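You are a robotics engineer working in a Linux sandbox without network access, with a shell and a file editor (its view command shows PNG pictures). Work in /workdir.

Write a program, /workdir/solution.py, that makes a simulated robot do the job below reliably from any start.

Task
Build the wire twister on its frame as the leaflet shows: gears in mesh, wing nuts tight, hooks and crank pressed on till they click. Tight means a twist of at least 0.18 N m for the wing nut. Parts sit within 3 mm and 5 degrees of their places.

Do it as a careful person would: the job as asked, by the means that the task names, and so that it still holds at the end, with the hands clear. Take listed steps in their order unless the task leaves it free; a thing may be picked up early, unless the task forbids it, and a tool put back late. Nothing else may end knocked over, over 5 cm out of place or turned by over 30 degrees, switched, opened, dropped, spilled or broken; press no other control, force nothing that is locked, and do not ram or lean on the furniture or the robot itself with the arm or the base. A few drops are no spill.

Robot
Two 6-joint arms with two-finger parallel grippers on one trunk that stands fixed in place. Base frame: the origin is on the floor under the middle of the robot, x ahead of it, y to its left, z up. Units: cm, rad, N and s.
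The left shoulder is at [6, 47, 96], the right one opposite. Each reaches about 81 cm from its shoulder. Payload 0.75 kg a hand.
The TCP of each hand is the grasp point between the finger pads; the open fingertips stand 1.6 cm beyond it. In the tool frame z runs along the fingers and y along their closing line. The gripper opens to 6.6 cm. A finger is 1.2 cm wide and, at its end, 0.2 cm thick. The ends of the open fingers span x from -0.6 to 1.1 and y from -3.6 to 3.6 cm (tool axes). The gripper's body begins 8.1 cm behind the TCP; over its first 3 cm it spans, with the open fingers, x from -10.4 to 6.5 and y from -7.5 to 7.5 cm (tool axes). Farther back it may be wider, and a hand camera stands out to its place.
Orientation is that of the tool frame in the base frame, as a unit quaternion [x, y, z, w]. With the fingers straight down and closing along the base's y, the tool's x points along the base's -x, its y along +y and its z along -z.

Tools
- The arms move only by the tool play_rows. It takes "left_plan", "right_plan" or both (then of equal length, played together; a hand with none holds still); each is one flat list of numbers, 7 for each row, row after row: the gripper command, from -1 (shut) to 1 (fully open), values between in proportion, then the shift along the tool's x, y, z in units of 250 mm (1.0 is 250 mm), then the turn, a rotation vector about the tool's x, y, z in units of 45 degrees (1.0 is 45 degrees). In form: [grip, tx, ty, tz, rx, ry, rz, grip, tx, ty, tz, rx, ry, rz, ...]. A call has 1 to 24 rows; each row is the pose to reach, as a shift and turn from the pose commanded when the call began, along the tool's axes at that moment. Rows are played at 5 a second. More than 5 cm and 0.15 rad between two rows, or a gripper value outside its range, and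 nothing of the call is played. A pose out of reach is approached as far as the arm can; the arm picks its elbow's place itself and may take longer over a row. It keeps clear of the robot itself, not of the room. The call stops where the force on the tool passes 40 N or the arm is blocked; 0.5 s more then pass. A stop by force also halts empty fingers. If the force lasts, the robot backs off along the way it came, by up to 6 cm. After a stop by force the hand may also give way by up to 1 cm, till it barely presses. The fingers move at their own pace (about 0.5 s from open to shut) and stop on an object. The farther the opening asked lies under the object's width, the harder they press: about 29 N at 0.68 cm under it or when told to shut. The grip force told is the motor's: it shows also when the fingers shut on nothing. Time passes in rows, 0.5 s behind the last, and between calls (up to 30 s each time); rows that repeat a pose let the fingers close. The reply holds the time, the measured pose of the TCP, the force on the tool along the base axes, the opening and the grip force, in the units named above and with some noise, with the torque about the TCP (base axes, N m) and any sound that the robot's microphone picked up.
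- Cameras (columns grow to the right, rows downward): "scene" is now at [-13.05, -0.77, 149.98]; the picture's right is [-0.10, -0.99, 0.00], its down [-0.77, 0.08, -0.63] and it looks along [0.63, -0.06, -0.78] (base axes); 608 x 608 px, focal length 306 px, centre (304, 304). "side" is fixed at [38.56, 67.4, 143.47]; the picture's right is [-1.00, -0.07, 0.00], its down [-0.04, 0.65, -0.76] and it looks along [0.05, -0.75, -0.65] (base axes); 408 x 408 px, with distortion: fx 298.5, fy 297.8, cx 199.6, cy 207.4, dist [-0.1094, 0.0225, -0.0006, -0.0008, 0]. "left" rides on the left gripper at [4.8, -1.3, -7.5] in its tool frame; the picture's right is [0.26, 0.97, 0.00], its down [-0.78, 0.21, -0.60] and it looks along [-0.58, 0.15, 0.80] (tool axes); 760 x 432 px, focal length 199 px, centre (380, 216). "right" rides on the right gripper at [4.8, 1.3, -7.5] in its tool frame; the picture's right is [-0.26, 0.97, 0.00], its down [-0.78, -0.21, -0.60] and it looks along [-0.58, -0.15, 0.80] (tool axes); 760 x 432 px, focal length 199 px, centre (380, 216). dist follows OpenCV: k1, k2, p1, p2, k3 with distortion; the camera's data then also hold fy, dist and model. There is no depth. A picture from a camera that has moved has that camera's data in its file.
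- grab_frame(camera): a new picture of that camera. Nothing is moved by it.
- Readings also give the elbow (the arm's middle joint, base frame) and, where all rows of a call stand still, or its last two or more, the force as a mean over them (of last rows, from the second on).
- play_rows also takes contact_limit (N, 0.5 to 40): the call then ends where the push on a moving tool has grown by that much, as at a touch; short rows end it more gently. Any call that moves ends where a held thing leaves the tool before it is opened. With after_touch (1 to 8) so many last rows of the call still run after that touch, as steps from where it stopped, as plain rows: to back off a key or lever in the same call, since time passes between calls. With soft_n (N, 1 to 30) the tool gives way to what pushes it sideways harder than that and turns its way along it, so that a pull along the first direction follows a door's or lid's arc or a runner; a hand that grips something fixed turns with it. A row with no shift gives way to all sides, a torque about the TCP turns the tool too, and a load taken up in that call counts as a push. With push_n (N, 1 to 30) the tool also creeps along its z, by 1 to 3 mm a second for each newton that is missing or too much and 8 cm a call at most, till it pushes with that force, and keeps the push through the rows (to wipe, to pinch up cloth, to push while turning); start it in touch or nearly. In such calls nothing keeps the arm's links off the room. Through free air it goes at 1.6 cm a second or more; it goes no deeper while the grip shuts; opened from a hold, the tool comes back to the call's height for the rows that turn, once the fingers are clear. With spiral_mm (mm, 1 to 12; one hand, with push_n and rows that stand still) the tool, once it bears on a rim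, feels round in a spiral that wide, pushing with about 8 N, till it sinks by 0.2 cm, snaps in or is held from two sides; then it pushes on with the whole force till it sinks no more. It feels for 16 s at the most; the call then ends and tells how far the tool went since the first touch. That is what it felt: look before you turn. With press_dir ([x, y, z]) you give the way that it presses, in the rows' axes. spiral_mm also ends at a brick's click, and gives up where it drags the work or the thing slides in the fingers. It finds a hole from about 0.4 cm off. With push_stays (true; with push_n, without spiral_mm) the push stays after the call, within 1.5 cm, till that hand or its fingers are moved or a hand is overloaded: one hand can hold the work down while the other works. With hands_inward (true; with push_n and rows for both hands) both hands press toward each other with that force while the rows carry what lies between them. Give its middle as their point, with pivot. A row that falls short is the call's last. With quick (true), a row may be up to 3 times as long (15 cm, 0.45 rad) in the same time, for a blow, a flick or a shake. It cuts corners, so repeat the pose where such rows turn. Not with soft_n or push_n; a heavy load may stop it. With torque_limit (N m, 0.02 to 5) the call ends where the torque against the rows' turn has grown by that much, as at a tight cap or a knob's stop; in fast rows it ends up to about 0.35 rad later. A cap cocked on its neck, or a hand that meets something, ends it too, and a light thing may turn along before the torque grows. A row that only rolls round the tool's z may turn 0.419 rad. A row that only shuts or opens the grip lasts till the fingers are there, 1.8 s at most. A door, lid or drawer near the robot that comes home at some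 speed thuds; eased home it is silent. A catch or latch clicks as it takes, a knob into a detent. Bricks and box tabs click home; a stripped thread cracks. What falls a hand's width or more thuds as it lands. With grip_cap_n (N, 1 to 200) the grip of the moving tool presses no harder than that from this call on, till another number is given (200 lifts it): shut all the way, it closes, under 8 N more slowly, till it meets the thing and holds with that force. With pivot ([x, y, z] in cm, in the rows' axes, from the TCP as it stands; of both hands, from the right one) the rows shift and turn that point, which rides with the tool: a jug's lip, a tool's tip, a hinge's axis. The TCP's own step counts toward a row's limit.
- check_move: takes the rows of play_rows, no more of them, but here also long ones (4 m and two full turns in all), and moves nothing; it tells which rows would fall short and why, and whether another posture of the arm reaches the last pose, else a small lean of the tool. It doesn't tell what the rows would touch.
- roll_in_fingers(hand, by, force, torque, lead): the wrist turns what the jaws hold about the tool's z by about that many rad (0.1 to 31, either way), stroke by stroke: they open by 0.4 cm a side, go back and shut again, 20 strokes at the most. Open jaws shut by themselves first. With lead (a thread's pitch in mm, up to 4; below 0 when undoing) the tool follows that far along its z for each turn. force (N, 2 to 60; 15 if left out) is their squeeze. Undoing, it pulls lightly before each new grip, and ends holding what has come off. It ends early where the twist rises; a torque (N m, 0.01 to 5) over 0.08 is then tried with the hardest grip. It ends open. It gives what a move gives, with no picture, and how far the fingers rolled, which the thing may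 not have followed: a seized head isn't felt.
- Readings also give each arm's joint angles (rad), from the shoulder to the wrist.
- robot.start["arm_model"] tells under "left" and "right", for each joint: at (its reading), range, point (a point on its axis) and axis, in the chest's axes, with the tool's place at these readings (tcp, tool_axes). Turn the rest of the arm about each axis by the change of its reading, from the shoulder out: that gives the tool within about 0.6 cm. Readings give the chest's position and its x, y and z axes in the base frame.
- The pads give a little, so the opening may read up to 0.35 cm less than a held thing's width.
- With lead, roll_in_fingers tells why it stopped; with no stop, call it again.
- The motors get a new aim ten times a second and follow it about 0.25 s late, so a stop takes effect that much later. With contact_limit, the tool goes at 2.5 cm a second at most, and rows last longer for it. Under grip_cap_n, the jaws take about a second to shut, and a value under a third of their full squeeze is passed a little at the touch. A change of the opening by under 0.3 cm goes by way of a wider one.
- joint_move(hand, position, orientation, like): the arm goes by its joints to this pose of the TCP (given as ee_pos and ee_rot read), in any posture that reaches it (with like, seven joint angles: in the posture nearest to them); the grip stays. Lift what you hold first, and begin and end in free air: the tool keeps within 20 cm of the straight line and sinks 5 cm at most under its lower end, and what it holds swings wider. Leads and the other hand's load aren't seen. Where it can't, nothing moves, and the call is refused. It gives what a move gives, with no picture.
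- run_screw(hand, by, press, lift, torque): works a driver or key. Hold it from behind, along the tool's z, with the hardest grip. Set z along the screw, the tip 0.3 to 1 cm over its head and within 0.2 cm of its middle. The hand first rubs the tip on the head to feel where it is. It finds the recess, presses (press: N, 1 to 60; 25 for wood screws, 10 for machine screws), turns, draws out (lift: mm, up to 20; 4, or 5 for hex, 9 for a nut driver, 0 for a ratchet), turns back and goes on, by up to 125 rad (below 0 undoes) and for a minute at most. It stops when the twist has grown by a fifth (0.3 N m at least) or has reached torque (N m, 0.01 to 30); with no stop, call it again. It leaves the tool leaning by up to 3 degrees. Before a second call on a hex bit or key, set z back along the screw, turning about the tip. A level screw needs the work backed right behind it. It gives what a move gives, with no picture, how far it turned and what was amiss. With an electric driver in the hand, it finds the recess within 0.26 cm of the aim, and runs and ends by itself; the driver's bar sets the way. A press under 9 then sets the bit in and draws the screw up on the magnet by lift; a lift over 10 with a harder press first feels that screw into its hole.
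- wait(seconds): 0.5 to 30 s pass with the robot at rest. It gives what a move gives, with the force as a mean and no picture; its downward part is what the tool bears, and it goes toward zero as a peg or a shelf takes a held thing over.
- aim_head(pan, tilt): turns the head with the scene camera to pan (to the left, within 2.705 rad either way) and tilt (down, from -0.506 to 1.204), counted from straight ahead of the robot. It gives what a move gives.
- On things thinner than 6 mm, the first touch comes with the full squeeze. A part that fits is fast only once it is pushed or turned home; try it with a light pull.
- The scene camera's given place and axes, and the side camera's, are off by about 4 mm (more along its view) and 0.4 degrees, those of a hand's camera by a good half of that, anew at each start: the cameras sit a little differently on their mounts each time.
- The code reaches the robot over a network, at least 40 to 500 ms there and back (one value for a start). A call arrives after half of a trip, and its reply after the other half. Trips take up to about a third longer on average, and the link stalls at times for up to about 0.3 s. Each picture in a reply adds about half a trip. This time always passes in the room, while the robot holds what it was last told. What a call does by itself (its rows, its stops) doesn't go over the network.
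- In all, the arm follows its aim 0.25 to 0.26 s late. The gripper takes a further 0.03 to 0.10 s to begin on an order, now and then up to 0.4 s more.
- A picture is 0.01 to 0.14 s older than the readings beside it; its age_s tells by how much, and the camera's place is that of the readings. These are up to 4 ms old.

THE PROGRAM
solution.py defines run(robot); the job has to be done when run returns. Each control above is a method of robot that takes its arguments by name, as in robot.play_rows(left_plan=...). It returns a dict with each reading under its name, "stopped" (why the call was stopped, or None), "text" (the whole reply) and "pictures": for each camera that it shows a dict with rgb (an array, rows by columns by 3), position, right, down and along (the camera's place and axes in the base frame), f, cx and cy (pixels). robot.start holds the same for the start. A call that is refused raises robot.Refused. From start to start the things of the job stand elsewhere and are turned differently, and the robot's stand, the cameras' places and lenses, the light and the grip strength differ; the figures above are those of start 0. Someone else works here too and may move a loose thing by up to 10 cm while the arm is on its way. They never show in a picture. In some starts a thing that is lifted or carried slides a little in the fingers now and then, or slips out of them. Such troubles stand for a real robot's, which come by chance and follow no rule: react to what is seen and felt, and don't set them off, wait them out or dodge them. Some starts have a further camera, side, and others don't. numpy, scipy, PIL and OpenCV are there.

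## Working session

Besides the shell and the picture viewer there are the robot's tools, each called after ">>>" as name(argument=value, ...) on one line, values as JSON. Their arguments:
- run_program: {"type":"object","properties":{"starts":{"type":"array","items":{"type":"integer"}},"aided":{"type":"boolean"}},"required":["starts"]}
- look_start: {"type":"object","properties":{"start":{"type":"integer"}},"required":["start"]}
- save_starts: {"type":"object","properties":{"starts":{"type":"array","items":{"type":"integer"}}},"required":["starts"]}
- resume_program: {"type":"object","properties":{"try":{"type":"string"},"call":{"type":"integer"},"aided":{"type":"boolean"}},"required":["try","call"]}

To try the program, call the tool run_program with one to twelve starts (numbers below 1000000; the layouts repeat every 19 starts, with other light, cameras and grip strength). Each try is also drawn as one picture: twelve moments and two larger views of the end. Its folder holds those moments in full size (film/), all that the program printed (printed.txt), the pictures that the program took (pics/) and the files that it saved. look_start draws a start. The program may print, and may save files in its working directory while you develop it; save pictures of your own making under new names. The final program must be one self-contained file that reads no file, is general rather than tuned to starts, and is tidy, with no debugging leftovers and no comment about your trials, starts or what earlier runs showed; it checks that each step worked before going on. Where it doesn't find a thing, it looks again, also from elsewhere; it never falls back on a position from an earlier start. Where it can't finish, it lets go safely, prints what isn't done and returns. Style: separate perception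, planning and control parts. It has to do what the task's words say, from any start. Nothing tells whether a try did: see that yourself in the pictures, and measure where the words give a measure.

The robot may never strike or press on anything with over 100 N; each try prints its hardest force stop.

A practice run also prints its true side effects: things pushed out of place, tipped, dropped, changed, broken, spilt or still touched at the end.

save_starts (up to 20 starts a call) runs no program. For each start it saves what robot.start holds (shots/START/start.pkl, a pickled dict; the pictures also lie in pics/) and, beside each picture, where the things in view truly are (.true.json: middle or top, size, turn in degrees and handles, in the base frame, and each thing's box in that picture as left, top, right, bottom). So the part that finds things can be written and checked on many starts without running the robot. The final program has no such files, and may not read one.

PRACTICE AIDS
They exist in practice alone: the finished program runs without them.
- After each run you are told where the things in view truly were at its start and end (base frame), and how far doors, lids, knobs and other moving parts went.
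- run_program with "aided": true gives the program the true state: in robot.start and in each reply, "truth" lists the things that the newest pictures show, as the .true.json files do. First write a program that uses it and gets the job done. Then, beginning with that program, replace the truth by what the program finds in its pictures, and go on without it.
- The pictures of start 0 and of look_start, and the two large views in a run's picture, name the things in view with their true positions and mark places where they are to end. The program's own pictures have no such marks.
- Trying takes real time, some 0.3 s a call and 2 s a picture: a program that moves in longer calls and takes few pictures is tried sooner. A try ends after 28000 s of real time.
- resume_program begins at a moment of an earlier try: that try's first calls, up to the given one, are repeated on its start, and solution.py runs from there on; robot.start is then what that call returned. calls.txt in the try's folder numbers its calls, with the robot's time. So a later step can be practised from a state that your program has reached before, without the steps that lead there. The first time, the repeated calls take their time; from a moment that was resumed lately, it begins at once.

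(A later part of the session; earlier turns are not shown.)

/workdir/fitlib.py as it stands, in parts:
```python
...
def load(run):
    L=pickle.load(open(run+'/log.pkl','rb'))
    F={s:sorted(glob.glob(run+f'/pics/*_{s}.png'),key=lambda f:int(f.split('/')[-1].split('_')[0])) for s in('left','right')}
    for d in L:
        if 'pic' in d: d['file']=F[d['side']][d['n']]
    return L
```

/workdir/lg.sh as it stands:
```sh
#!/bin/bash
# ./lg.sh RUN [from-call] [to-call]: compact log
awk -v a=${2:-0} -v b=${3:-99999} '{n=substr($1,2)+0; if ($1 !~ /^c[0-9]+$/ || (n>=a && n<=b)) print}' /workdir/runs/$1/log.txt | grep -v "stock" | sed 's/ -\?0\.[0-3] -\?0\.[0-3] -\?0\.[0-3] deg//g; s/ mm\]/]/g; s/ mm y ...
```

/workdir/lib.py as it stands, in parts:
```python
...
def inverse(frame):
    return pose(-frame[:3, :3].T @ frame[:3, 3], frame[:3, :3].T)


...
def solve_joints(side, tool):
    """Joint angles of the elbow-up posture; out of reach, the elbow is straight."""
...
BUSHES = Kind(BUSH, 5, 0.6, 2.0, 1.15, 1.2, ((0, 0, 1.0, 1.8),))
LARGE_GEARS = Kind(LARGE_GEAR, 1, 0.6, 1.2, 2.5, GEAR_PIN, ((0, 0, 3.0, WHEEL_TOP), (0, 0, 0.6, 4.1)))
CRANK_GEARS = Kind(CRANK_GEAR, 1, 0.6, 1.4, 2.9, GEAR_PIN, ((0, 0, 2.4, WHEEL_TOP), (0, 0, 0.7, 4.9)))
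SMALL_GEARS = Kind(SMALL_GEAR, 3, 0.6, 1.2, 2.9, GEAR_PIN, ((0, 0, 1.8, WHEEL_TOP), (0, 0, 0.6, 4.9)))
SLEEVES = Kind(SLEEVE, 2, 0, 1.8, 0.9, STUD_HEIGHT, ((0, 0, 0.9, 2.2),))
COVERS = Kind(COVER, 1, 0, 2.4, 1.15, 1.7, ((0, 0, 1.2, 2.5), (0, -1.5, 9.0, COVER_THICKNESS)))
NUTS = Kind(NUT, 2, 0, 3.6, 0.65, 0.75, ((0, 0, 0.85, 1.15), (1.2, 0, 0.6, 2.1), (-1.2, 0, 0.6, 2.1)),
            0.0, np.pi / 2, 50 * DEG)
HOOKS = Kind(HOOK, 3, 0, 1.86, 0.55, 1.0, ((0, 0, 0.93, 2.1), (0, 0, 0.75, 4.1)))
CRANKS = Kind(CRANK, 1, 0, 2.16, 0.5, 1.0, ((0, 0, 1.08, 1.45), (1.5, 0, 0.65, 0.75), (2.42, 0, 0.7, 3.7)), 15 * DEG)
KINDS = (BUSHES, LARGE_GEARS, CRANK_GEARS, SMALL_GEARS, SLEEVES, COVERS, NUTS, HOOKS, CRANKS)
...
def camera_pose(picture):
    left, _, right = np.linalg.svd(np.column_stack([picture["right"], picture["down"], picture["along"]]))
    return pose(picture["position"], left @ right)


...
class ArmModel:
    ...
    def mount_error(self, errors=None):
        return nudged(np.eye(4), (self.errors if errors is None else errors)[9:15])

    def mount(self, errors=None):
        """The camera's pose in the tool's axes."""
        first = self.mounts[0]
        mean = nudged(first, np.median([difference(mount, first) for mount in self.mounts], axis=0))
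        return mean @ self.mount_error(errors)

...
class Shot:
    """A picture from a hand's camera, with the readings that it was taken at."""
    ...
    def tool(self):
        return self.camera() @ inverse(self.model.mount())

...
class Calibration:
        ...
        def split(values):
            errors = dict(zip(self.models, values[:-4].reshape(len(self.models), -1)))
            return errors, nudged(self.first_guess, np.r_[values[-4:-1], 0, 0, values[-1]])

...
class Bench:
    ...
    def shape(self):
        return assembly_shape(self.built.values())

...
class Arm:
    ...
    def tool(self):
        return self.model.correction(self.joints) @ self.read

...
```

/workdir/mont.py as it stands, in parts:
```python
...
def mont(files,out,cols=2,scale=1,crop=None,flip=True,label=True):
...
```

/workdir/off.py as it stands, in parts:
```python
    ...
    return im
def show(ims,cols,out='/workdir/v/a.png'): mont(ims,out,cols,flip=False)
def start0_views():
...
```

>>> run_program(starts=[20,21,22,23,24,25,26,27,28,29,30,31], aided=true)

```text
start 20: the simulator could not run this start; take another

start 21: the program ran to its end; ended at 2279 s after 639 calls; force stops 1, the hardest at 40 N; side effects: none; picture: runs/031_start21/film.png
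truly, at the start (base frame, cm): flanged bush middle [35.9, 26.0, 75.5], turned -80.0 degrees; flanged bush middle [36.8, 21.1, 75.5], turned -80.0 degrees; flanged bush middle [37.6, 16.2, 75.5], turned -80.0 degrees; flanged bush middle [38.5, 11.2, 75.5], turned -80.0 degrees; flanged bush middle [39.4, 6.3, 75.5], turned -80.0 degrees; large gear middle [66.8, -22.0, 76.6], turned -89.0 degrees; small gear middle [57.0, -20.8, 77.0], turned -89.0 degrees; small gear middle [60.5, -26.5, 77.0], turned -89.0 degrees; small gear middle [57.1, -32.4, 77.0], turned -89.0 degrees; crank gear middle [66.9, -30.8, 77.0], turned -89.0 degrees; spacer sleeve middle [48.8, 28.1, 75.1], turned -67.0 degrees; spacer sleeve middle [52.0, 24.1, 75.1], turned -69.0 degrees; gear cover middle [65.6, 15.9, 75.2], turned -102.0 degrees; wing nut middle [41.8, -15.8, 75.0], turned -50.0 degrees; wing nut middle [42.0, -30.8, 75.0], turned -152.0 degrees; wire hook middle [49.3, -41.9, 76.1], turned -117.0 degrees
truly, at the end (base frame, cm): flanged bush middle [56.5, 0.7, 76.3], turned -38.0 degrees; flanged bush middle [52.8, -5.7, 76.3], turned -35.0 degrees; flanged bush middle [56.5, -3.5, 76.3], turned -100.0 degrees; flanged bush middle [60.2, -5.6, 76.3], turned -100.0 degrees; flanged bush middle [56.5, -8.4, 76.3], turned -98.0 degrees; large gear middle [56.5, -3.5, 77.8], turned -72.0 degrees; small gear middle [56.5, 0.7, 78.2], turned -33.0 degrees; small gear middle [60.2, -5.6, 78.2], turned -44.0 degrees; small gear middle [52.8, -5.7, 78.2], turned -92.0 degrees; crank gear middle [56.5, -8.4, 78.2], turned -49.0 degrees; spacer sleeve middle [51.8, -11.7, 77.7], turned -130.0 degrees; spacer sleeve middle [61.2, 1.6, 77.7], turned -53.0 degrees; gear cover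 middle [32.4, -0.6, 75.9], turned -124.0 degrees; wing nut middle [41.8, -15.8, 75.0], turned -50.0 degrees; wing nut middle [42.0, -30.8, 75.0], turned -152.0 degrees; wire hook middle [49.3, -41.9, 76.1], turned -117.0 degrees
xperiment") or _run)(_Counted(robot))
    ~~~~~~~~~~~~~~~~~~~~~~~~~~~~~~~~~~~~~^^^^^^^^^^^^^^^^^
  File "solution.py", line 1786, in _run
    step(*arguments); _save(job, index)
    ~~~~^^^^^^^^^^^^
  File "solution.py", line 1692, in attempt
    raise Setback("gave up")
<run_path>.Setback: gave up

start 22: the program ran to its end; ended at 2757 s after 796 calls; force stops 0; side effects: none; picture: runs/031_start22/film.png
truly, at the start (base frame, cm): flanged bush middle [38.1, 27.1, 75.5], turned -99.0 degrees; flanged bush middle [37.3, 22.2, 75.5], turned -99.0 degrees; flanged bush middle [36.5, 17.2, 75.5], turned -99.0 degrees; flanged bush middle [35.7, 12.3, 75.5], turned -99.0 degrees; flanged bush middle [35.0, 7.4, 75.5], turned -99.0 degrees; large gear middle [62.1, -23.7, 76.6], turned -92.0 degrees; small gear middle [52.3, -22.0, 77.0], turned -92.0 degrees; small gear middle [55.5, -27.9, 77.0], turned -92.0 degrees; small gear middle [51.9, -33.6, 77.0], turned -92.0 degrees; crank gear middle [61.8, -32.5, 77.0], turned -92.0 degrees; spacer sleeve middle [46.7, 22.1, 75.1], turned -90.0 degrees; spacer sleeve middle [70.0, 22.1, 75.1], turned -79.0 degrees; gear cover middle [59.6, 17.1, 75.2], turned -91.0 degrees; wing nut middle [39.7, -18.8, 75.0], turned -75.0 degrees; wing nut middle [35.7, -20.7, 75.0], turned -90.0 degrees; wire hook middle [36.4, -38.6, 76.1], turned -78.0 degrees
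truly, at the end (base frame, cm): flanged bush middle [56.2, 1.5, 76.3], turned -148.0 degrees; flanged bush middle [51.6, -4.2, 76.3], turned -72.0 degrees; flanged bush middle [55.6, -2.6, 76.3], turned -163.0 degrees; flanged bush middle [58.9, -5.3, 76.3], turned -138.0 degrees; flanged bush middle [54.9, -7.5, 76.3], turned -137.0 degrees; large gear middle [55.6, -2.6, 77.8], turned -83.0 degrees; small gear middle [58.9, -5.3, 78.2], turned -121.0 degrees; small gear middle [51.7, -4.2, 78.2], turned -96.0 degrees; small gear middle [56.2, 1.5, 78.2], turned -110.0 degrees; crank gear middle [54.9, -7.5, 78.2], turned -58.0 degrees; spacer sleeve middle [49.7, -10.1, 77.7], turned -143.0 degrees; spacer sleeve middle [61.0, 1.6, 77.7], turned -136.0 degrees; gear cover middle [55.4, -4.1, 80.0], turned -98.0 degrees; wing nut middle [49.7, -10.1, 80.6], turned -93.0 degrees; wing nut middle [61.0, 1.7, 80.6], turned 49.0 degrees; wire hook middle [51.7, -4.2, 81.9], turned 0.0 degrees

start 23: the program ran to its end; ended at 2581 s after 750 calls; force stops 0; side effects: none; picture: runs/031_start23/film.png
truly, at the start (base frame, cm): flanged bush middle [43.6, 22.9, 75.5], turned -107.0 degrees; flanged bush middle [42.1, 18.1, 75.5], turned -107.0 degrees; flanged bush middle [40.7, 13.3, 75.5], turned -107.0 degrees; flanged bush middle [39.2, 8.5, 75.5], turned -107.0 degrees; flanged bush middle [37.7, 3.7, 75.5], turned -107.0 degrees; large gear middle [64.7, -23.9, 76.6], turned -99.0 degrees; small gear middle [55.2, -21.0, 77.0], turned -99.0 degrees; small gear middle [57.7, -27.3, 77.0], turned -99.0 degrees; small gear middle [53.5, -32.5, 77.0], turned -99.0 degrees; crank gear middle [63.4, -32.6, 77.0], turned -99.0 degrees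; spacer sleeve middle [49.8, 28.5, 75.1], turned -106.0 degrees; spacer sleeve middle [67.3, 29.2, 75.1], turned -74.0 degrees; gear cover middle [59.3, 16.5, 75.2], turned -99.0 degrees; wing nut middle [43.1, -17.9, 75.0], turned -63.0 degrees; wing nut middle [47.8, -21.7, 75.0], turned -99.0 degrees; wire hook middle [42.2, -34.2, 76.1], turned -85.0 degrees
truly, at the end (base frame, cm): flanged bush middle [58.2, 2.8, 76.3], turned -81.0 degrees; flanged bush middle [58.0, -1.4, 76.3], turned -131.0 degrees; flanged bush middle [61.7, -3.7, 76.3], turned -134.0 degrees; flanged bush middle [57.9, -6.3, 76.3], turned -129.0 degrees; large gear middle [58.0, -1.4, 77.8], turned -78.0 degrees; small gear middle [61.7, -3.7, 78.2], turned -79.0 degrees; small gear middle [54.3, -3.4, 78.2], turned -86.0 degrees; small gear middle [58.2, 2.8, 78.2], turned -94.0 degrees; crank gear middle [57.9, -6.2, 78.2], turned -74.0 degrees; spacer sleeve middle [53.1, -9.4, 77.7], turned -167.0 degrees; spacer sleeve middle [62.9, 3.4, 77.7], turned -153.0 degrees; gear cover middle [57.9, -2.9, 80.0], turned -92.0 degrees; wing nut middle [53.0, -9.5, 80.6], turned -54.0 degrees; wing nut middle [62.9, 3.5, 80.6], turned 56.0 degrees; wire hook middle [42.2, -34.2, 76.1], turned -85.0 degrees; wire hook middle [53.3, -43.7, 76.1], turned -44.0 degrees
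 1786, in _run
    step(*arguments); _save(job, index)
    ~~~~^^^^^^^^^^^^
  File "solution.py", line 1673, in fasten
    self.attempt(self.draw_frame, home)
    ~~~~~~~~~~~~^^^^^^^^^^^^^^^^^^^^^^^
  File "solution.py", line 1692, in attempt
    raise Setback("gave up")
<run_path>.Setback: gave up

start 24: the simulator could not run this start; take another

start 25: the simulator could not run this start; take another

start 26: the program ran to its end; ended at 4540 s after 1221 calls; force stops 0; side effects: none; picture: runs/031_start26/film.png
truly, at the start (base frame, cm): flanged bush middle [40.8, 27.3, 75.5], turned -92.0 degrees; flanged bush middle [40.6, 22.3, 75.5], turned -92.0 degrees; flanged bush middle [40.4, 17.3, 75.5], turned -92.0 degrees; flanged bush middle [40.2, 12.3, 75.5], turned -92.0 degrees; flanged bush middle [40.0, 7.3, 75.5], turned -92.0 degrees; large gear middle [65.6, -22.6, 76.6], turned -98.0 degrees; small gear middle [56.1, -19.9, 77.0], turned -98.0 degrees; small gear middle [58.7, -26.1, 77.0], turned -98.0 degrees; small gear middle [54.5, -31.4, 77.0], turned -98.0 degrees; crank gear middle [64.4, -31.3, 77.0], turned -98.0 degrees; spacer sleeve middle [47.7, 23.2, 75.1], turned -53.0 degrees; spacer sleeve middle [47.1, 15.6, 75.1], turned -90.0 degrees; gear cover middle [61.4, 16.8, 75.2], turned -96.0 degrees; wing nut middle [42.3, -22.2, 75.0], turned -64.0 degrees; wing nut middle [35.9, -16.9, 75.0], turned -110.0 degrees; wire hook middle [43.6, -33.8, 76.1], turned -86.0 degrees
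truly, at the end (base frame, cm): flanged bush middle [55.7, 1.9, 76.3], turned -151.0 degrees; flanged bush middle [55.6, -2.3, 76.3], turned -60.0 degrees; flanged bush middle [59.2, -4.6, 76.3], turned -119.0 degrees; flanged bush middle [55.4, -7.2, 76.3], turned -113.0 degrees; large gear middle [55.6, -2.3, 77.8], turned -82.0 degrees; small gear middle [59.2, -4.6, 78.2], turned -68.0 degrees; small gear middle [51.8, -4.3, 78.2], turned -78.0 degrees; small gear middle [55.7, 1.9, 78.2], turned -96.0 degrees; crank gear middle [55.4, -7.2, 78.2], turned -65.0 degrees; spacer sleeve middle [50.5, -10.3, 77.7], turned -108.0 degrees; spacer sleeve middle [60.5, 2.5, 77.7], turned -146.0 degrees; gear cover middle [55.5, -3.9, 80.0], turned -93.0 degrees; wing nut middle [50.5, -10.3, 80.6], turned -66.0 degrees; wing nut middle [60.5, 2.5, 80.6], turned 54.0 degrees; wire hook middle [51.8, -4.3, 81.9], turned -98.0 degrees; wire hook middle [59.2, -4.6, 81.9], turned -26.0 degrees
xperiment") or _run)(_Counted(robot))
    ~~~~~~~~~~~~~~~~~~~~~~~~~~~~~~~~~~~~~^^^^^^^^^^^^^^^^^
  File "solution.py", line 1786, in _run
    step(*arguments); _save(job, index)
    ~~~~^^^^^^^^^^^^
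  File "solution.py", line 1692, in attempt
    raise Setback("gave up")
<run_path>.Setback: gave up

start 27: the simulator could not run this start; take another

start 28: the program ran to its end; ended at 2779 s after 706 calls; force stops 0; side effects: none; picture: runs/031_start28/film.png
truly, at the start (base frame, cm): flanged bush middle [40.6, 20.0, 75.5], turned -93.0 degrees; flanged bush middle [40.3, 15.0, 75.5], turned -93.0 degrees; flanged bush middle [40.1, 10.0, 75.5], turned -93.0 degrees; flanged bush middle [39.8, 5.0, 75.5], turned -93.0 degrees; flanged bush middle [39.6, 0.0, 75.5], turned -93.0 degrees; large gear middle [68.0, -24.5, 76.6], turned -84.0 degrees; small gear middle [58.1, -24.1, 77.0], turned -84.0 degrees; small gear middle [62.1, -29.5, 77.0], turned -84.0 degrees; small gear middle [59.3, -35.7, 77.0], turned -84.0 degrees; crank gear middle [68.9, -33.3, 77.0], turned -84.0 degrees; spacer sleeve middle [46.9, 15.8, 75.1], turned -112.0 degrees; spacer sleeve middle [63.0, 32.5, 75.1], turned -91.0 degrees; gear cover middle [57.8, 16.3, 75.2], turned -92.0 degrees; wing nut middle [44.3, -11.9, 75.0], turned -95.0 degrees; wing nut middle [46.6, -19.9, 75.0], turned -138.0 degrees; wire hook middle [47.7, -45.7, 76.1], turned -81.0 degrees
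truly, at the end (base frame, cm): flanged bush middle [56.5, 0.7, 76.3], turned -46.0 degrees; flanged bush middle [52.8, -5.7, 76.3], turned -139.0 degrees; flanged bush middle [60.2, -5.6, 76.3], turned -116.0 degrees; flanged bush middle [56.5, -3.5, 76.3], turned -109.0 degrees; flanged bush middle [56.5, -8.4, 76.3], turned -111.0 degrees; large gear middle [56.5, -3.5, 77.8], turned -63.0 degrees; small gear middle [56.5, 0.7, 78.2], turned -13.0 degrees; small gear middle [60.2, -5.6, 78.2], turned -99.0 degrees; small gear middle [52.8, -5.7, 78.2], turned -72.0 degrees; crank gear middle [56.5, -8.4, 78.2], turned -35.0 degrees; spacer sleeve middle [61.2, 1.5, 77.7], turned -159.0 degrees; spacer sleeve middle [63.0, 32.5, 75.1], turned -91.0 degrees; gear cover middle [57.8, 16.3, 75.2], turned -92.0 degrees; wing nut middle [44.3, -11.9, 75.0], turned -95.0 degrees; wing nut middle [46.6, -19.9, 75.0], turned -138.0 degrees; wire hook middle [47.7, -45.7, 76.1], turned -81.0 degrees
xperiment") or _run)(_Counted(robot))
    ~~~~~~~~~~~~~~~~~~~~~~~~~~~~~~~~~~~~~^^^^^^^^^^^^^^^^^
  File "solution.py", line 1786, in _run
    step(*arguments); _save(job, index)
    ~~~~^^^^^^^^^^^^
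  File "solution.py", line 1692, in attempt
    raise Setback("gave up")
<run_path>.Setback: gave up

start 29: the simulator could not run this start; take another

start 30: the simulator could not run this start; take another

start 31: the simulator could not run this start; take another
```

```bash
cd /workdir; ls runs | grep 031; for s in 21 22 23 26 28; do echo "== $s"; ./lg.sh 031_start$s | grep -E "SETBACK|TEXT|calibrated|CHECKPOINT|unsettled|off its" | grep -v "torque grew" | sed 's/; the commanded pose is now the measured one//; s/ TEXT play_rows//' | cut -c1-130 | tr '\n' '|' | sed 's/c[0-9]* CHECKPOINT/K/g'; echo; done
```

```text
031_start20
031_start21
031_start22
031_start23
031_start24
031_start25
031_start26
031_start27
031_start28
031_start29
031_start30
031_start31
== 21
c35 calibrated .80 [56.68 -4.1 76.53] -.60|K 0|K 1|K 2|K 3|K 4|K 5|K 6|K 7|K 8|K 9|K 10|K 11|K 12|c328 SETBACK the hand does not get round the sleeve|K 13|c470 SETBACK the hand does not get round the cover|c525 SETBACK the hand does not get round the cover|c581 TEXT joint_move stopped (left hand): the force on the tool passed its limit at 40 N (the readings are from after the stop)|c598 SETBACK the hand does not get round the cover|c601 left hand out of reach, approached as far as the arm can: row 1 (row 1: the arm is stretched; short by .4 cm and .0 rad)|c602 TEXT joint_move stopped (left hand): the arm was blocked|
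== 22
c35 calibrated .80 [56.72 -2.88 76.72] 1.31|K 0|K 1|K 2|K 3|K 4|K 5|K 6|K 7|K 8|K 9|K 10|K 11|K 12|K 13|K 14|K 15|c475 stopped in row 10 (left hand): the arm was blocked|c480 frame off its goal [-1.5 -38.5 .0 mm .0 0 -2.6 deg]|c480 SETBACK the frame did not slide to its place|c513 stopped in row 6 (left hand): the arm was blocked|c518 frame off its goal [-8.8 -14.9 .0 mm .0 0 -3.0 deg]|c666 stopped in row 11 (left hand): the arm was blocked|c671 frame off its goal [4.5 43.0 .0 mm .0 0 -8.1 deg]|c671 SETBACK the frame did not slide to its place|c711 frame off its goal [-7.2 8.3 .0 mm .0 0 -8.2 deg]|K 16|c728 heard: snap|K 17|c751 heard: snap|K 18|c770 heard: snap|K 19|c792 heard: snap|K 20|
== 23
c35 calibrated .82 [56.76 -2.84 76.73] .61|K 0|K 1|K 2|K 3|K 4|K 5|K 6|K 7|K 8|K 9|K 10|K 11|K 12|K 13|K 14|K 15|c503 frame off its goal [5.2 -2.6 .0 mm .0 0 -3.1 deg]|c652 stopped in row 14 (left hand): the arm was blocked|c657 frame off its goal [8.8 82.1 0 mm .0 0 -1.7 deg]|c657 SETBACK the frame did not slide to its place|c689 stopped in row 10 (left hand): the arm was blocked|c694 frame off its goal [13.6 39.2 0 mm .0 0 -1.6 deg]|c694 SETBACK the frame did not slide to its place|c724 stopped in row 8 (left hand): the arm was blocked|c729 frame off its goal [15.1 21.3 .0 mm 0 0 -2.1 deg]|c729 SETBACK the frame did not slide to its place|
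== 26
c35 calibrated .85 [56.11 -3.56 76.65] -.03|K 0|K 1|K 2|K 3|K 4|K 5|K 6|K 7|K 8|K 9|K 10|K 11|K 12|K 13|K 14|K 15|c507 stopped in row 11 (left hand): the arm was blocked|c512 frame off its goal [-10.1 -51.2 0 mm .0 0 -1.6 deg]|c512 SETBACK the frame did not slide to its place|c585 stopped in row 6 (left hand): the arm was blocked|c590 frame off its goal [-6.8 -4.5 0 mm .0 0 -2.8 deg]|c742 stopped in row 11 (left hand): the arm was blocked|c747 frame off its goal [7.3 46.7 0 mm .0 .0 -4.4 deg]|c747 SETBACK the frame did not slide to its place|c818 stopped in row 6 (right hand): the arm was blocked|c823 frame off its goal [-9.6 12.0 0 mm .0 .0 -2.8 deg]|K 16|c842 heard: snap|K 17|c861 heard: snap|K 18|c879 heard: snap|K 19|c940 SETBACK there is no way to pass a crank to the right hand|c1053 SETBACK there is no way to pass a crank to the right hand|c1166 SETBACK there is no way to pass a crank to the right hand|
== 28
c37 calibrated .84 [56.37 -3.71 76.67] -.21|K 0|K 1|K 2|K 3|K 4|K 5|K 6|K 7|K 8|K 9|K 10|K 11|K 12|c425 SETBACK there is no way to pass a sleeve to the right hand|c538 SETBACK there is no way to pass a sleeve to the right hand|c651 SETBACK there is no way to pass a sleeve to the right hand|
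```

```bash
cd /workdir && for s in 20 21 22 23 24 25 26 27 28 29 30 31; do echo "$s: $(ls runs/031_start$s | wc -l) files; $(ls -la --time-style=+%H:%M runs/031_start$s | awk '{print $6}' | sort | uniq -c | tr '\n' ' ') $(tail -1 runs/031_start$s/calls.txt 2>/dev/null)"; done; ls runs/031_start20; cat runs/031_start20/printed.txt 2>/dev/null | head; nproc; free -g | head -2; df -h /workdir | tail -1
```

```text
20: 8 files;       1        3 21:22       1 21:24       1 21:28       5 21:29       1 21:40  
21: 112 files;       1        2 00:00       2 21:22       1 21:25       5 21:53       7 21:54       5 21:55       5 21:56       4 21:57       3 21:58       4 21:59       7 22:00       5 22:01       7 22:02       3 22:03       8 22:04       8 22:05       8 22:06       5 22:07       3 22:14       4 22:15       3 22:16       2 22:17       3 22:18       2 22:22       2 22:29       1 22:33       3 22:34       2 22:36  639 2279.3 s grab_frame
22: 173 files;       1        2 00:00       3 21:22       1 21:25       1 21:45       4 21:47       7 21:48       4 21:49       3 21:50       5 21:51       5 21:52       7 21:53       7 21:54       2 21:55       7 21:56       7 21:57       8 21:58       8 21:59       4 22:00       5 22:01       5 22:02       6 22:03       6 22:04       2 22:05       2 22:06       2 22:13       5 22:14       1 22:17       2 22:18       3 22:21       5 22:22       2 22:23       4 22:32       2 22:33       1 22:35       2 22:37       3 22:39       3 22:40       7 22:41       7 22:43       5 22:44       2 22:45       6 22:46       2 22:47  796 2756.8 s grab_frame
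23: 146 files;       1        2 00:00       2 21:22       1 21:25       5 21:47       5 21:48       2 21:49       4 21:50       6 21:51       4 21:52       7 21:53       5 21:54       5 21:55       4 21:56       6 21:57       8 21:58       6 21:59       4 22:00       2 22:01       6 22:02       5 22:03       5 22:04       7 22:05       5 22:06       4 22:07       2 22:08       2 22:15       5 22:16       1 22:19       3 22:20       4 22:21       2 22:22       4 22:31       2 22:32       1 22:34       2 22:35       1 22:37       2 22:38       1 22:40       4 22:41       2 22:42  750 2580.9 s grab_frame
24: 5 files;       1        3 21:22       2 21:25       3 21:29  
25: 5 files;       1        3 21:22       2 21:24       1 21:28       2 21:29  
26: 166 files;       1        2 00:00       2 21:22       1 21:25       1 21:52       4 21:53       7 21:54       5 21:55       7 21:56       5 21:57       4 21:58       7 21:59       3 22:00       8 22:01       4 22:02       8 22:03       6 22:04       8 22:05       5 22:06       5 22:07       5 22:08       4 22:09       5 22:10       2 22:11       2 22:12       6 22:19       1 22:20       1 22:23       2 22:29       1 22:31       2 22:32       3 22:33       4 22:34       2 22:43       4 22:44       1 22:47       2 22:52       6 22:55       5 22:56       7 22:57       5 22:58       1 23:24       3 23:25       2 23:27  1221 4540.0 s grab_frame
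27: 5 files;       1        3 21:22       2 21:25       1 21:28       2 21:29  
28: 91 files;       1        2 00:00       2 21:22       1 21:25       3 21:53       7 21:54       7 21:55       5 21:56       4 21:57       7 21:58       5 21:59       5 22:00       4 22:01       8 22:02       6 22:03       8 22:04       6 22:05       4 22:12       3 22:13       1 22:52       3 22:54       2 22:55  706 2779.2 s grab_frame
29: 5 files;       1        3 21:22       2 21:24       1 21:28       2 21:29  
30: 5 files;       1        3 21:22       2 21:24       1 21:28       2 21:29  
31: 7 files;       1        3 21:22       1 21:24       1 21:28       5 21:29  
ck00.pkl
ck01.pkl
d001.png
d002.png
log.txt
pics
printed.txt
solution.py
2
               total        used        free      shared  buff/cache   available
Mem:               3           0           3           0           0           3
/dev/vda        252G  2.9G   79G   4% /
```

```bash
cd /workdir
./lg.sh 031_start21 295 605 | grep -v CHECK | cut -c1-170; grep stock runs/031_start21/log.txt | tail -4 | cut -c1-500
```

```text
c295 hover (.96 .88) [-.2 .6 -.2] [52.41 23.42 73.91] #66 T(-4.1 6.8 .9)
c298 closed [.4 -.2 -.1] 1.67 [.1 .0 -.4] [1.28 .01 2.4 ]
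c301 held 1.67 (.51 .69 .70) [-.12 .01 .08] [-.11 .01 .04] [.5 -.5 .1] #67 T(-3.3 7.1 1.4 mm yaw 0 tilt 1)
c301 frame .60 [.1 -1.0 0] #68
c302 mouth miss [.4 -.4 2.2]
c303 lowered [.5 .2 3.3] [ 2.38 -1.92 3.39]
c304 pressed [-.1 .1 .7] [-7.98 6.13 3.74]
c308 frame .49 [-.4 .4 0] #69
c308 placed .45 [-.3 -.3 0] #70 T(-1.7 6.6 .7)
c310 PLAN sleeve right [ . 19.94 37.08] .00
c312 look .79 [-1.0 -.7 .0] #71
c314 hover (.75 .60) [-.2 -.7 .2] [ 49.71 -31.24 73.95] #72
c328 SETBACK the hand does not get round the sleeve
c387 relay at [30. 4. 73.93] (-.60 -.57 -.60 -.60 -.60 -.56 -.60 -.57)
c387 PLAN sleeve left [ . -24.13 -60.83] .00
c389 look 1.01 [-.3 -.6 .0] #73 T(-4.6 5.6 .7)
c391 hover (1.03 .92) [-.1 -.3 .1] [49.25 27.51 73.94] #74 T(-4.5 5.9 .6)
c394 closed [.9 0 1.2] 1.66 [.9 -.1 1.1] [.23 .03 2.36]
c397 held 1.66 (.74 .77 .77) [ .03 -.01 . ] [ .03 -.01 . ] [-.1 .1 0] #75 T(-1.5 2.5 -1.2)
c403 PLAN sleeve right [ . 64.8 37.08] .00
c405 look 1.04 [1.3 -2.8 0] #76 T(-2.3 3.8 .7)
c407 hover (1.03 .89) [.3 .2 -1.2] [30.16 3.74 73.81] #77 T(-2.6 3.6 1.9)
c414 closed [-.4 -.9 -.5] 1.65 [-.1 -.9 -.4] [ .42 -.04 2.51]
c417 held 1.65 (.52 .67 .67) [.05 .01 .01] [.06 .01 .01] [-.3 -.1 0] #78 T(-.9 5.4 -.9 mm yaw 0 tilt 1)
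c417 frame .45 [.6 .3 .0 mm .0 0 -.4 deg] #79
c422 mouth miss [1.1 .5 3.7 mm .3 -.4 .1 deg]
c423 lowered [-.2 .1 2.1 mm 0 .1 -.4 deg] [15.3 12.01 -2.53]
c424 rubbed [.9 .4 7.9] [ 9.14 6.49 -5.14]
c425 pressed [-.5 0 -.7 mm -.2 0 -.4 deg] [ 7.12 5.98 13.55]
c429 frame .49 [-.1 -.2 0] #80
c429 placed .60 [.5 .4 .0] #81 T(-1.7 4.9 .7)
c435 relay at [33. -1. 73.93] (.50 .50 .50 .50 .51 .49 .49 .50)
c435 PLAN cover left [ 27. -26.74 -50.64] .57
c437 look .83 [3.9 -2.0 -.1 mm .0 .0 -.6 deg] #82 T(-6.7 -7.4 .8 mm yaw -90 tilt 0)
c439 hover (.92 1.01) [.6 -.4 -1.3] [66.33 16.6 73.79] #83 T(-7.3 -7.0 2.1 mm yaw -90 tilt 0)
c442 closed [.5 .5 -1.2] 2.42 [-.3 .4 -1.6] [1.18 .02 2.85]
c446 held 2.42 (.56 .62 .62) [-.04 .03 .02] [-.04 .03 .02] [.3 -.1 .0] #84 T(-10.8 -8.9 -1.4 mm yaw -89 tilt 1)
c452 PLAN cover right [24. 9.59 44.69] .60
c454 look .58 [4.7 -5.8 .0] #85 T(-13.7 -8.2 .7 mm yaw -89 tilt 4)
c456 hover (.61 .45) [-.7 .4 .6] [33.41 -1.54 73.99] #86 T(-13.1 -8.6 .1 mm yaw -89 tilt 4)
c470 SETBACK the hand does not get round the cover
c508 PLAN cover right [24. 9.3 43.53] .60
c510 look .57 [4.2 2.0 .0 mm 0 .0 -.5 deg] #87 T(-14.1 -7.8 .7 mm yaw -90 tilt 4)
c512 hover (.60 .45) [-.2 -.1 .4] [33.59 -1.02 73.98] #88 T(-13.9 -7.8 .2 mm yaw -90 tilt 4)
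c525 SETBACK the hand does not get round the cover
c581 TEXT joint_move stopped (left hand): the force on the tool passed its limit at 40 N (the readings are from after the stop); the commanded pose is now the measured on
c581 PLAN cover right [24. 9.69 43.96] .60
c583 look .56 [4.2 -2.2 .0] #89 T(-14.5 -8.4 .7 mm yaw -89 tilt 5)
c585 hover (.58 .44) [-.8 .4 .7] [33.68 -.43 74. ] #90 T(-13.8 -8.7 0 mm yaw -89 tilt 5)
c598 SETBACK the hand does not get round the cover
c601 TEXT play_rows left hand out of reach, approached as far as the arm can: row 1 (row 1: the arm is stretched; short by .4 cm and .0 rad)
c602 TEXT joint_move stopped (left hand): the arm was blocked; the commanded pose is now the measured one
 File "solution.py", line 1789, in run
 (globals().get("experiment") or _run)(_Counted(robot))
 ~~~~~~~~~~~~~~~~~~~~~~~~~~~~~~~~~~~~~^^^^^^^^^^^^^^^^^
 File "solution.py", line 1786, in _run
 step(*arguments); _save(job, index)
 ~~~~^^^^^^^^^^^^
 File "solution.py", line 1692, in attempt
 raise Setback("gave up")
<run_path>.Setback: gave up

c562 stock ((wing n 41.90 -16.20 1.07) (wing n 41.90 -31.20 0.99) (hook 65.30 -40.00 1.04) (hook 49.10 -42.40 1.03) (hook 57.90 -39.10 0.96) (crank 50.10 -32.20 0.74))
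c580 stock ((cover 33.30 -0.20 0.58) (wing n 41.90 -16.20 1.07) (wing n 41.90 -31.20 0.99) (hook 65.40 -39.90 1.08) (hook 49.10 -42.40 1.03) (hook 57.90 -39.10 0.96) (crank 50.10 -32.20 0.74))
c621 stock ((cover 33.40 0.50 0.60) (wing n 41.90 -31.20 0.98) (wing n 42.00 -16.20 0.97) (hook 49.10 -42.40 1.05) (hook 65.30 -39.90 1.05) (hook 57.90 -39.10 1.03))
c639 stock ((cover 33.40 0.50 0.60) (wing n 41.90 -16.20 1.19) (wing n 41.90 -31.20 0.98) (hook 49.10 -42.40 1.05) (hook 65.30 -39.90 1.05) (hook 57.90 -39.10 1.03) (crank 50.10 -32.20 0.73))
```

```bash
cd /workdir && grep stock runs/031_start28/log.txt | sed 's/np.float64//g' | cut -c1-700 | awk 'NR<=4'; ./lg.sh 031_start28 300 430 | cut -c1-150 | tail -8; echo; grep stock runs/031_start26/log.txt | cut -c1-700 | awk 'NR==1 || NR==2' ; grep stock runs/031_start26/log.txt | tail -2 | cut -c1-200; ./lg.sh 031_start23 488 730 | grep -E "drawn|TEXT|off its|PLAN cover" | cut -c1-150
```

```text
c55 stock ((bush 39.50 -0.20 1.04) (bush 40.30 14.80 0.91) (bush 40.60 19.80 0.86) (bush 39.80 4.80 0.68) (large  67.90 -24.80 1.34) (crank  68.80 -33.60 1.12) (small  59.20 -36.00 1.28) (small  62.00 -29.80 1.25) (small  58.00 -24.40 1.22) (sleeve 46.90 15.70 1.17) (sleeve 48.60 -28.90 0.77) (cover 57.50 17.60 0.62) (wing n 44.10 -12.10 0.94) (wing n 46.50 -20.10 0.87) (hook 58.80 -43.60 1.11) (hook 47.50 -45.80 1.07) (hook 43.80 -40.10 1.04))
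c73 stock ((bush 39.80 4.90 1.04) (bush 39.50 -0.20 1.04) (bush 40.00 9.90 1.03) (bush 40.30 14.80 0.91) (bush 40.60 19.80 0.86) (large  67.90 -24.80 1.34) (crank  68.80 -33.60 1.12) (small  59.20 -36.00 1.28) (small  62.00 -29.80 1.25) (small  58.00 -24.40 1.22) (sleeve 46.90 15.70 1.17) (cover 57.80 17.70 0.92) (wing n 44.10 -12.00 0.97) (wing n 46.50 -20.10 0.87) (hook 47.40 -45.90 1.18) (hook 58.80 -43.60 1.11) (hook 43.80 -40.10 1.07) (crank 48.80 -28.90 1.11))
c91 stock ((bush 39.80 4.90 1.04) (bush 39.50 -0.20 1.04) (bush 40.00 9.90 1.03) (bush 40.30 14.90 1.00) (bush 40.60 19.80 0.86) (large  67.90 -24.80 1.34) (crank  68.80 -33.60 1.12) (small  59.20 -36.00 1.28) (small  62.00 -29.80 1.25) (small  58.00 -24.40 1.22) (sleeve 46.90 15.70 1.17) (cover 57.80 17.70 0.92) (wing n 46.50 -20.20 1.08) (wing n 44.10 -12.00 0.97) (hook 47.40 -45.90 1.18) (hook 43.80 -40.20 1.11) (hook 58.80 -43.60 1.11) (crank 48.80 -28.90 1.11))
c310 stock ((sleeve 46.80 15.70 1.17) (sleeve 48.60 -28.90 0.79) (cover 57.50 17.70 0.67) (wing n 44.10 -12.10 1.01) (wing n 46.50 -20.10 0.85) (hook 58.80 -43.60 1.11) (hook 43.80 -40.10 1.09) (hook 47.50 -45.80 1.08))
 ~~~~~~~~~~~~~~~~~~~~~~~~~~~~~~~~~~~~~^^^^^^^^^^^^^^^^^
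 File "solution.py", line 1786, in _run
 step(*arguments); _save(job, index)
 ~~~~^^^^^^^^^^^^
 File "solution.py", line 1692, in attempt
 raise Setback("gave up")
<run_path>.Setback: gave up


c53 stock ((bush 40.60 27.20 0.96) (bush 40.00 12.20 0.94) (bush 39.80 7.20 0.80) (bush 77.60 -22.10 0.53) (large  65.40 -22.60 0.81) (crank  64.20 -31.40 0.78) (small  55.90 -19.80 0.91) (small  58.50 -26.10 0.84) (small  54.30 -31.40 0.79) (sleeve 46.80 15.50 1.18) (sleeve 47.50 23.20 0.99) (wing n 42.10 -22.20 0.94) (wing n 35.50 -16.90 0.73) (hook 43.30 -33.70 1.07) (hook 56.50 -43.40 0.98) (hook 68.90 -43.30 0.97))
c71 stock ((bush 47.50 23.30 1.01) (bush 40.60 27.20 0.96) (bush 40.00 12.20 0.94) (bush 40.20 17.20 0.88) (bush 40.40 22.20 0.81) (large  65.40 -22.60 0.81) (crank  64.20 -31.40 0.79) (small  55.80 -19.90 0.97) (small  54.20 -31.50 0.90) (small  58.50 -26.10 0.84) (sleeve 46.80 15.50 1.18) (sleeve 36.20 -28.10 0.75) (cover 61.00 18.40 0.56) (wing n 42.10 -22.20 0.94) (wing n 35.60 -17.00 0.86) (hook 43.20 -33.70 1.09) (hook 68.80 -43.20 1.01) (hook 56.50 -43.40 0.98))
c1203 stock ()
c1221 stock ()
c493 drawn [10.0 12.0 -.8 mm .3 -.1 1.1 deg] [-. 7. .] 2.44
c494 drawn [14.9 17.8 -.7 mm .2 .0 2.2 deg] [1.2 8.45 . ] 2.43
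c495 drawn [9.5 12.1 -1.1 mm .4 .4 1.8 deg] [ 2.99 10.58 . ] 2.43
c496 drawn [6.8 11.1 -1.3 mm -.1 .7 1.2 deg] [ 4.13 12.02 . ] 2.43
c497 drawn [-1.6 .9 -1.2 mm 0 .6 .3 deg] [ 4.94 13.35 . ] 2.43
c498 drawn [-2.7 -1.9 -1.5 mm 0 .6 -.1 deg] [ 4.76 13.46 . ] 2.43
c503 frame off its goal [5.2 -2.6 .0 mm .0 0 -3.1 deg]
c626 TEXT play_rows stopped in row 11 (left hand): the torque grew by the amount asked; the commanded pose is now the measured one
c637 TEXT play_rows stopped in row 15 (left hand): the torque grew by the amount asked; the commanded pose is now the measured one
c641 PLAN cover left [ 39. -54.3 -51.18] 1.23
c650 drawn [-9.2 -16.5 2.0 mm -.7 -.3 -1.0 deg] [-.25 -7. . ] 2.42
c651 drawn [-15.1 -22.5 2.8 mm -.7 -.2 -2.0 deg] [-1.36 -8.97 . ] 2.44
c652 TEXT play_rows stopped in row 14 (left hand): the arm was blocked; the commanded pose is now the measured one
c657 frame off its goal [8.8 82.1 0 mm .0 0 -1.7 deg]
c678 PLAN cover left [ 45. -68.9 -67.22] 3.02
c687 drawn [-9.4 -16.4 1.4 mm -.6 -.3 -1.0 deg] [-.72 -6.96 . ] 2.46
c688 drawn [-16.4 -21.6 2.4 mm -.6 -.4 -1.9 deg] [-1.84 -8.93 . ] 2.46
c689 TEXT play_rows stopped in row 10 (left hand): the arm was blocked; the commanded pose is now the measured one
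c694 frame off its goal [13.6 39.2 0 mm .0 0 -1.6 deg]
c715 PLAN cover left [ 39. -51.4 -49.83] 1.20
c722 drawn [-9.5 -14.0 .9 mm -.7 -.4 -1.2 deg] [-2.25 -6.63 . ] 2.44
c723 drawn [-15.7 -19.0 1.1 mm -.5 -.1 -1.9 deg] [-3.39 -8.31 . ] 2.44
c724 TEXT play_rows stopped in row 8 (left hand): the arm was blocked; the commanded pose is now the measured one
c729 frame off its goal [15.1 21.3 .0 mm 0 0 -2.1 deg]
```

```bash
cd /workdir && ls runs/031_start24 runs/031_start24/pics | head -50 | tr '\n' ' '; echo; cat runs/031_start24/log.txt | cut -c1-200; cat runs/031_start20/log.txt | cut -c1-600 | tail -5; cat mont.py; ls runs/031_start28/pics | head -40 | tr '\n' ' '
```

```text
runs/031_start24: ck00.pkl log.txt pics printed.txt solution.py  runs/031_start24/pics: 000_left.json 000_left.png 000_right.json 000_right.png 000_scene.json 000_scene.png 000_side.json 000_side.png 005_scene.json 005_scene.png 008_left.json 008_left.png 011_left.json 011_left.png 014_left.json 014_left.png 016_left.json 016_left.png 020_left.json 020_left.png 023_left.json 023_left.png 026_left.json 026_left.png 031_right.json 031_right.png 035_right.json 035_right.png 038_right.json 038_right.png 041_right.json 041_right.png 045_right.json 045_right.png 048_right.json 048_right.png 051_right.json 051_right.png 055_right.json 055_right.png 057_right.json 057_right.png 
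c35 calibrated 0.83 [57.15 -3.37 76.58] 0.49
c35 CHECKPOINT 0
c53 stock ((bush 35.70 7.60 1.11) (bush 41.90 21.30 1.08) (bush 44.00 25.80 0.95) (bush 39.90 16.60 0.76) (bush 37.80 12.10 0.71) (large  63.70 -21.00 1.21) (crank  64.40 -29.80 0.87) (small  54.60 -3
c53 CHECKPOINT 1
c54 PLAN bush right [15.   49.22 37.63] 0.17
c56 look 0.92 [-0.3 2.1 -0.0 mm 0.0 -0.0 -0.0 deg] #1 T(3.2 -1.3 -0.8 mm yaw -0 tilt 0)
c58 hover (0.92 1.07) [0.1 0.0 -0.1 mm 0.0 -0.0 0.0 deg] [44.98 -1.56 74.66] #2 T(3.2 -1.4 -0.6 mm yaw -0 tilt 0)
c61 closed [0.8 0.9 1.0 mm 0.0 0.1 -0.0 deg] 1.87 [1.0 0.7 0.9 mm 0.1 0.0 -0.0 deg] [ 0.59 -0.02  2.72]
import cv2,numpy as np,sys,glob
def mont(files,out,cols=2,scale=1,crop=None,flip=True,label=True):
    ims=[]
    for f in files:
        im=cv2.imread(f) if isinstance(f,str) else f
        if flip and im.shape[1]==760: im=im[::-1,::-1]
        if crop: im=im[crop[1]:crop[3],crop[0]:crop[2]]
        im=cv2.resize(im,None,fx=scale,fy=scale,interpolation=cv2.INTER_CUBIC if scale>=1 else cv2.INTER_AREA)
        if label and isinstance(f,str): cv2.putText(im,f.split('/')[-1][:-4],(3,14),0,.5,(0,255,255),1)
        ims.append(im)
    h=max(i.shape[0] for i in ims);w=max(i.shape[1] for i in ims)
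    ims=[cv2.copyMakeBorder(i,0,h-i.shape[0],0,w-i.shape[1],0) for i in ims]
    while len(ims)%cols: ims.append(np.zeros_like(ims[0]))
    cv2.imwrite(out,np.vstack([np.hstack(ims[i:i+cols]) for i in range(0,len(ims),cols)]))
def zoom(f,box,s,gamma=1,flip=False,grid=20):
    im=cv2.imread(f) if isinstance(f,str) else f
    x0,y0,x1,y1=[int(b) for b in box]
    im=cv2.copyMakeBorder(im,200,200,200,200,0)[y0+200:y1+200,x0+200:x1+200]
    im=(255*(im/255.)**gamma).astype('u1')
    im=cv2.resize(im,None,fx=s,fy=s,interpolation=cv2.INTER_CUBIC)
    if grid:
      for x in range(-(-x0//grid)*grid,x1,grid):
        cv2.line(im,((x-x0)*s,0),((x-x0)*s,6),(0,255,255),1);cv2.putText(im,str(x),((x-x0)*s+2,16),0,.35,(0,255,255),1)
        for y in range(-(-y0//grid)*grid,y1,grid): cv2.circle(im,((x-x0)*s,(y-y0)*s),1,(0,0,255),-1)
      for y in range(-(-y0//grid)*grid,y1,grid): cv2.putText(im,str(y),(1,(y-y0)*s+4),0,.35,(0,255,255),1)
    return im
000_left.json 000_left.png 000_right.json 000_right.png 000_scene.json 000_scene.png 000_side.json 000_side.png 004_scene.json 004_scene.png 007_scene.json 007_scene.png 010_left.json 010_left.png 013_left.json 013_left.png 016_left.json 016_left.png 018_left.json 018_left.png 021_left.json 021_left.png 024_left.json 024_left.png 027_left.json 027_left.png 032_right.json 032_right.png 035_right.json 035_right.png 037_right.json 037_right.png 040_right.json 040_right.png 044_right.json 044_right.png 047_right.json 047_right.png 050_right.json 050_right.png 
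```

```bash
cd /workdir && cat > ds.py <<'EOF'
"""survey pictures of dev runs, with the truth of their layout"""
from off import *
import lib,io,os
def checkpoint(run,i):
    class U(pickle.Unpickler):
        def persistent_load(s,k): return None if k=='robot' else eval(k,vars(lib))
    return U(open(f'/workdir/runs/{run}/ck{i:02d}.pkl','rb')).load()[2]
NAMES={'flanged bush':BUSHES,'large gear':LARGE_GEARS,'crank gear':CRANK_GEARS,'small gear':SMALL_GEARS,'spacer sleeve':SLEEVES,'gear cover':COVERS,'wing nut':NUTS,'wire hook':HOOKS,'twister crank':CRANKS}
def layout_truth(n):
    out=[]
    for f in glob.glob(f'/workdir/shots/{n%19}/**/*.true.json',recursive=True):
        t=json.load(open(f)); t=t if isinstance(t,list) else t['things']
        for e in t:
            if 'centre' in e and not any(np.allclose(e['centre'],o['centre'],atol=.3) for o in out): out.append(e)
    return out
def hand_files(run): return [f for f in sorted(glob.glob(f'/workdir/runs/{run}/pics/*.png'),key=lambda f:int(os.path.basename(f).split('_')[0])) if ('left' in f or 'right' in f) and not os.path.basename(f).startswith('000')]
def shot_of(f,models,opening=0):
    p=json.load(open(f[:-3]+'json'));p['rgb']=cv2.imread(f)[...,::-1];side='left' if 'left' in f else 'right';m=models[side]
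    read=camera_pose(p)@inverse(m.mount()@inverse(m.mount_error()))
    return Shot(m,p,solve_joints(side,read),opening)
def survey_shots(run):
    ck=checkpoint(run,0);models={s:a.model for s,a in ck['arms'].items()};out=[]
    for f in hand_files(run)[14:]:
        s=shot_of(f,models);s.file=f
        if abs(s.tool()[2,3]-ck['bench'].table-20)>1.5: break
        out.append(s)
    return out,ck['bench']
EOF
python3 - <<'EOF'
import sys;sys.path.insert(0,'/workdir')
from ds import *
for s in range(20,32):
    try:
        sh,b=survey_shots(f'031_start{s}');t=layout_truth(s)
        print(s,len(sh),len(t),sorted(set(e['name'] for e in t)-set(NAMES)), [ (k.shape.name[:5],k.count-sum(NAMES.get(e['name']) is k for e in t)) for k in KINDS if k.count!=sum(NAMES.get(e['name']) is k for e in t)])
    except Exception as e: print(s,repr(e))
sh,b=survey_shots('031_start28')
mont([s.file for s in sh[:8]],'/workdir/v/a.png',2,scale=.9)
EOF
```

```text
20 8 16 [] [('hook', 2), ('crank', 1)]
21 23 16 [] [('hook', 2), ('crank', 1)]
22 16 16 [] [('hook', 2), ('crank', 1)]
23 16 16 [] [('hook', 2), ('crank', 1)]
24 10 16 [] [('hook', 2), ('crank', 1)]
25 16 16 [] [('hook', 2), ('crank', 1)]
26 24 16 [] [('hook', 2), ('crank', 1)]
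27 16 16 [] [('hook', 2), ('crank', 1)]
28 24 16 [] [('hook', 2), ('crank', 1)]
29 16 16 [] [('hook', 2), ('crank', 1)]
30 16 16 [] [('hook', 2), ('crank', 1)]
31 8 16 [] [('hook', 2), ('crank', 1)]
```

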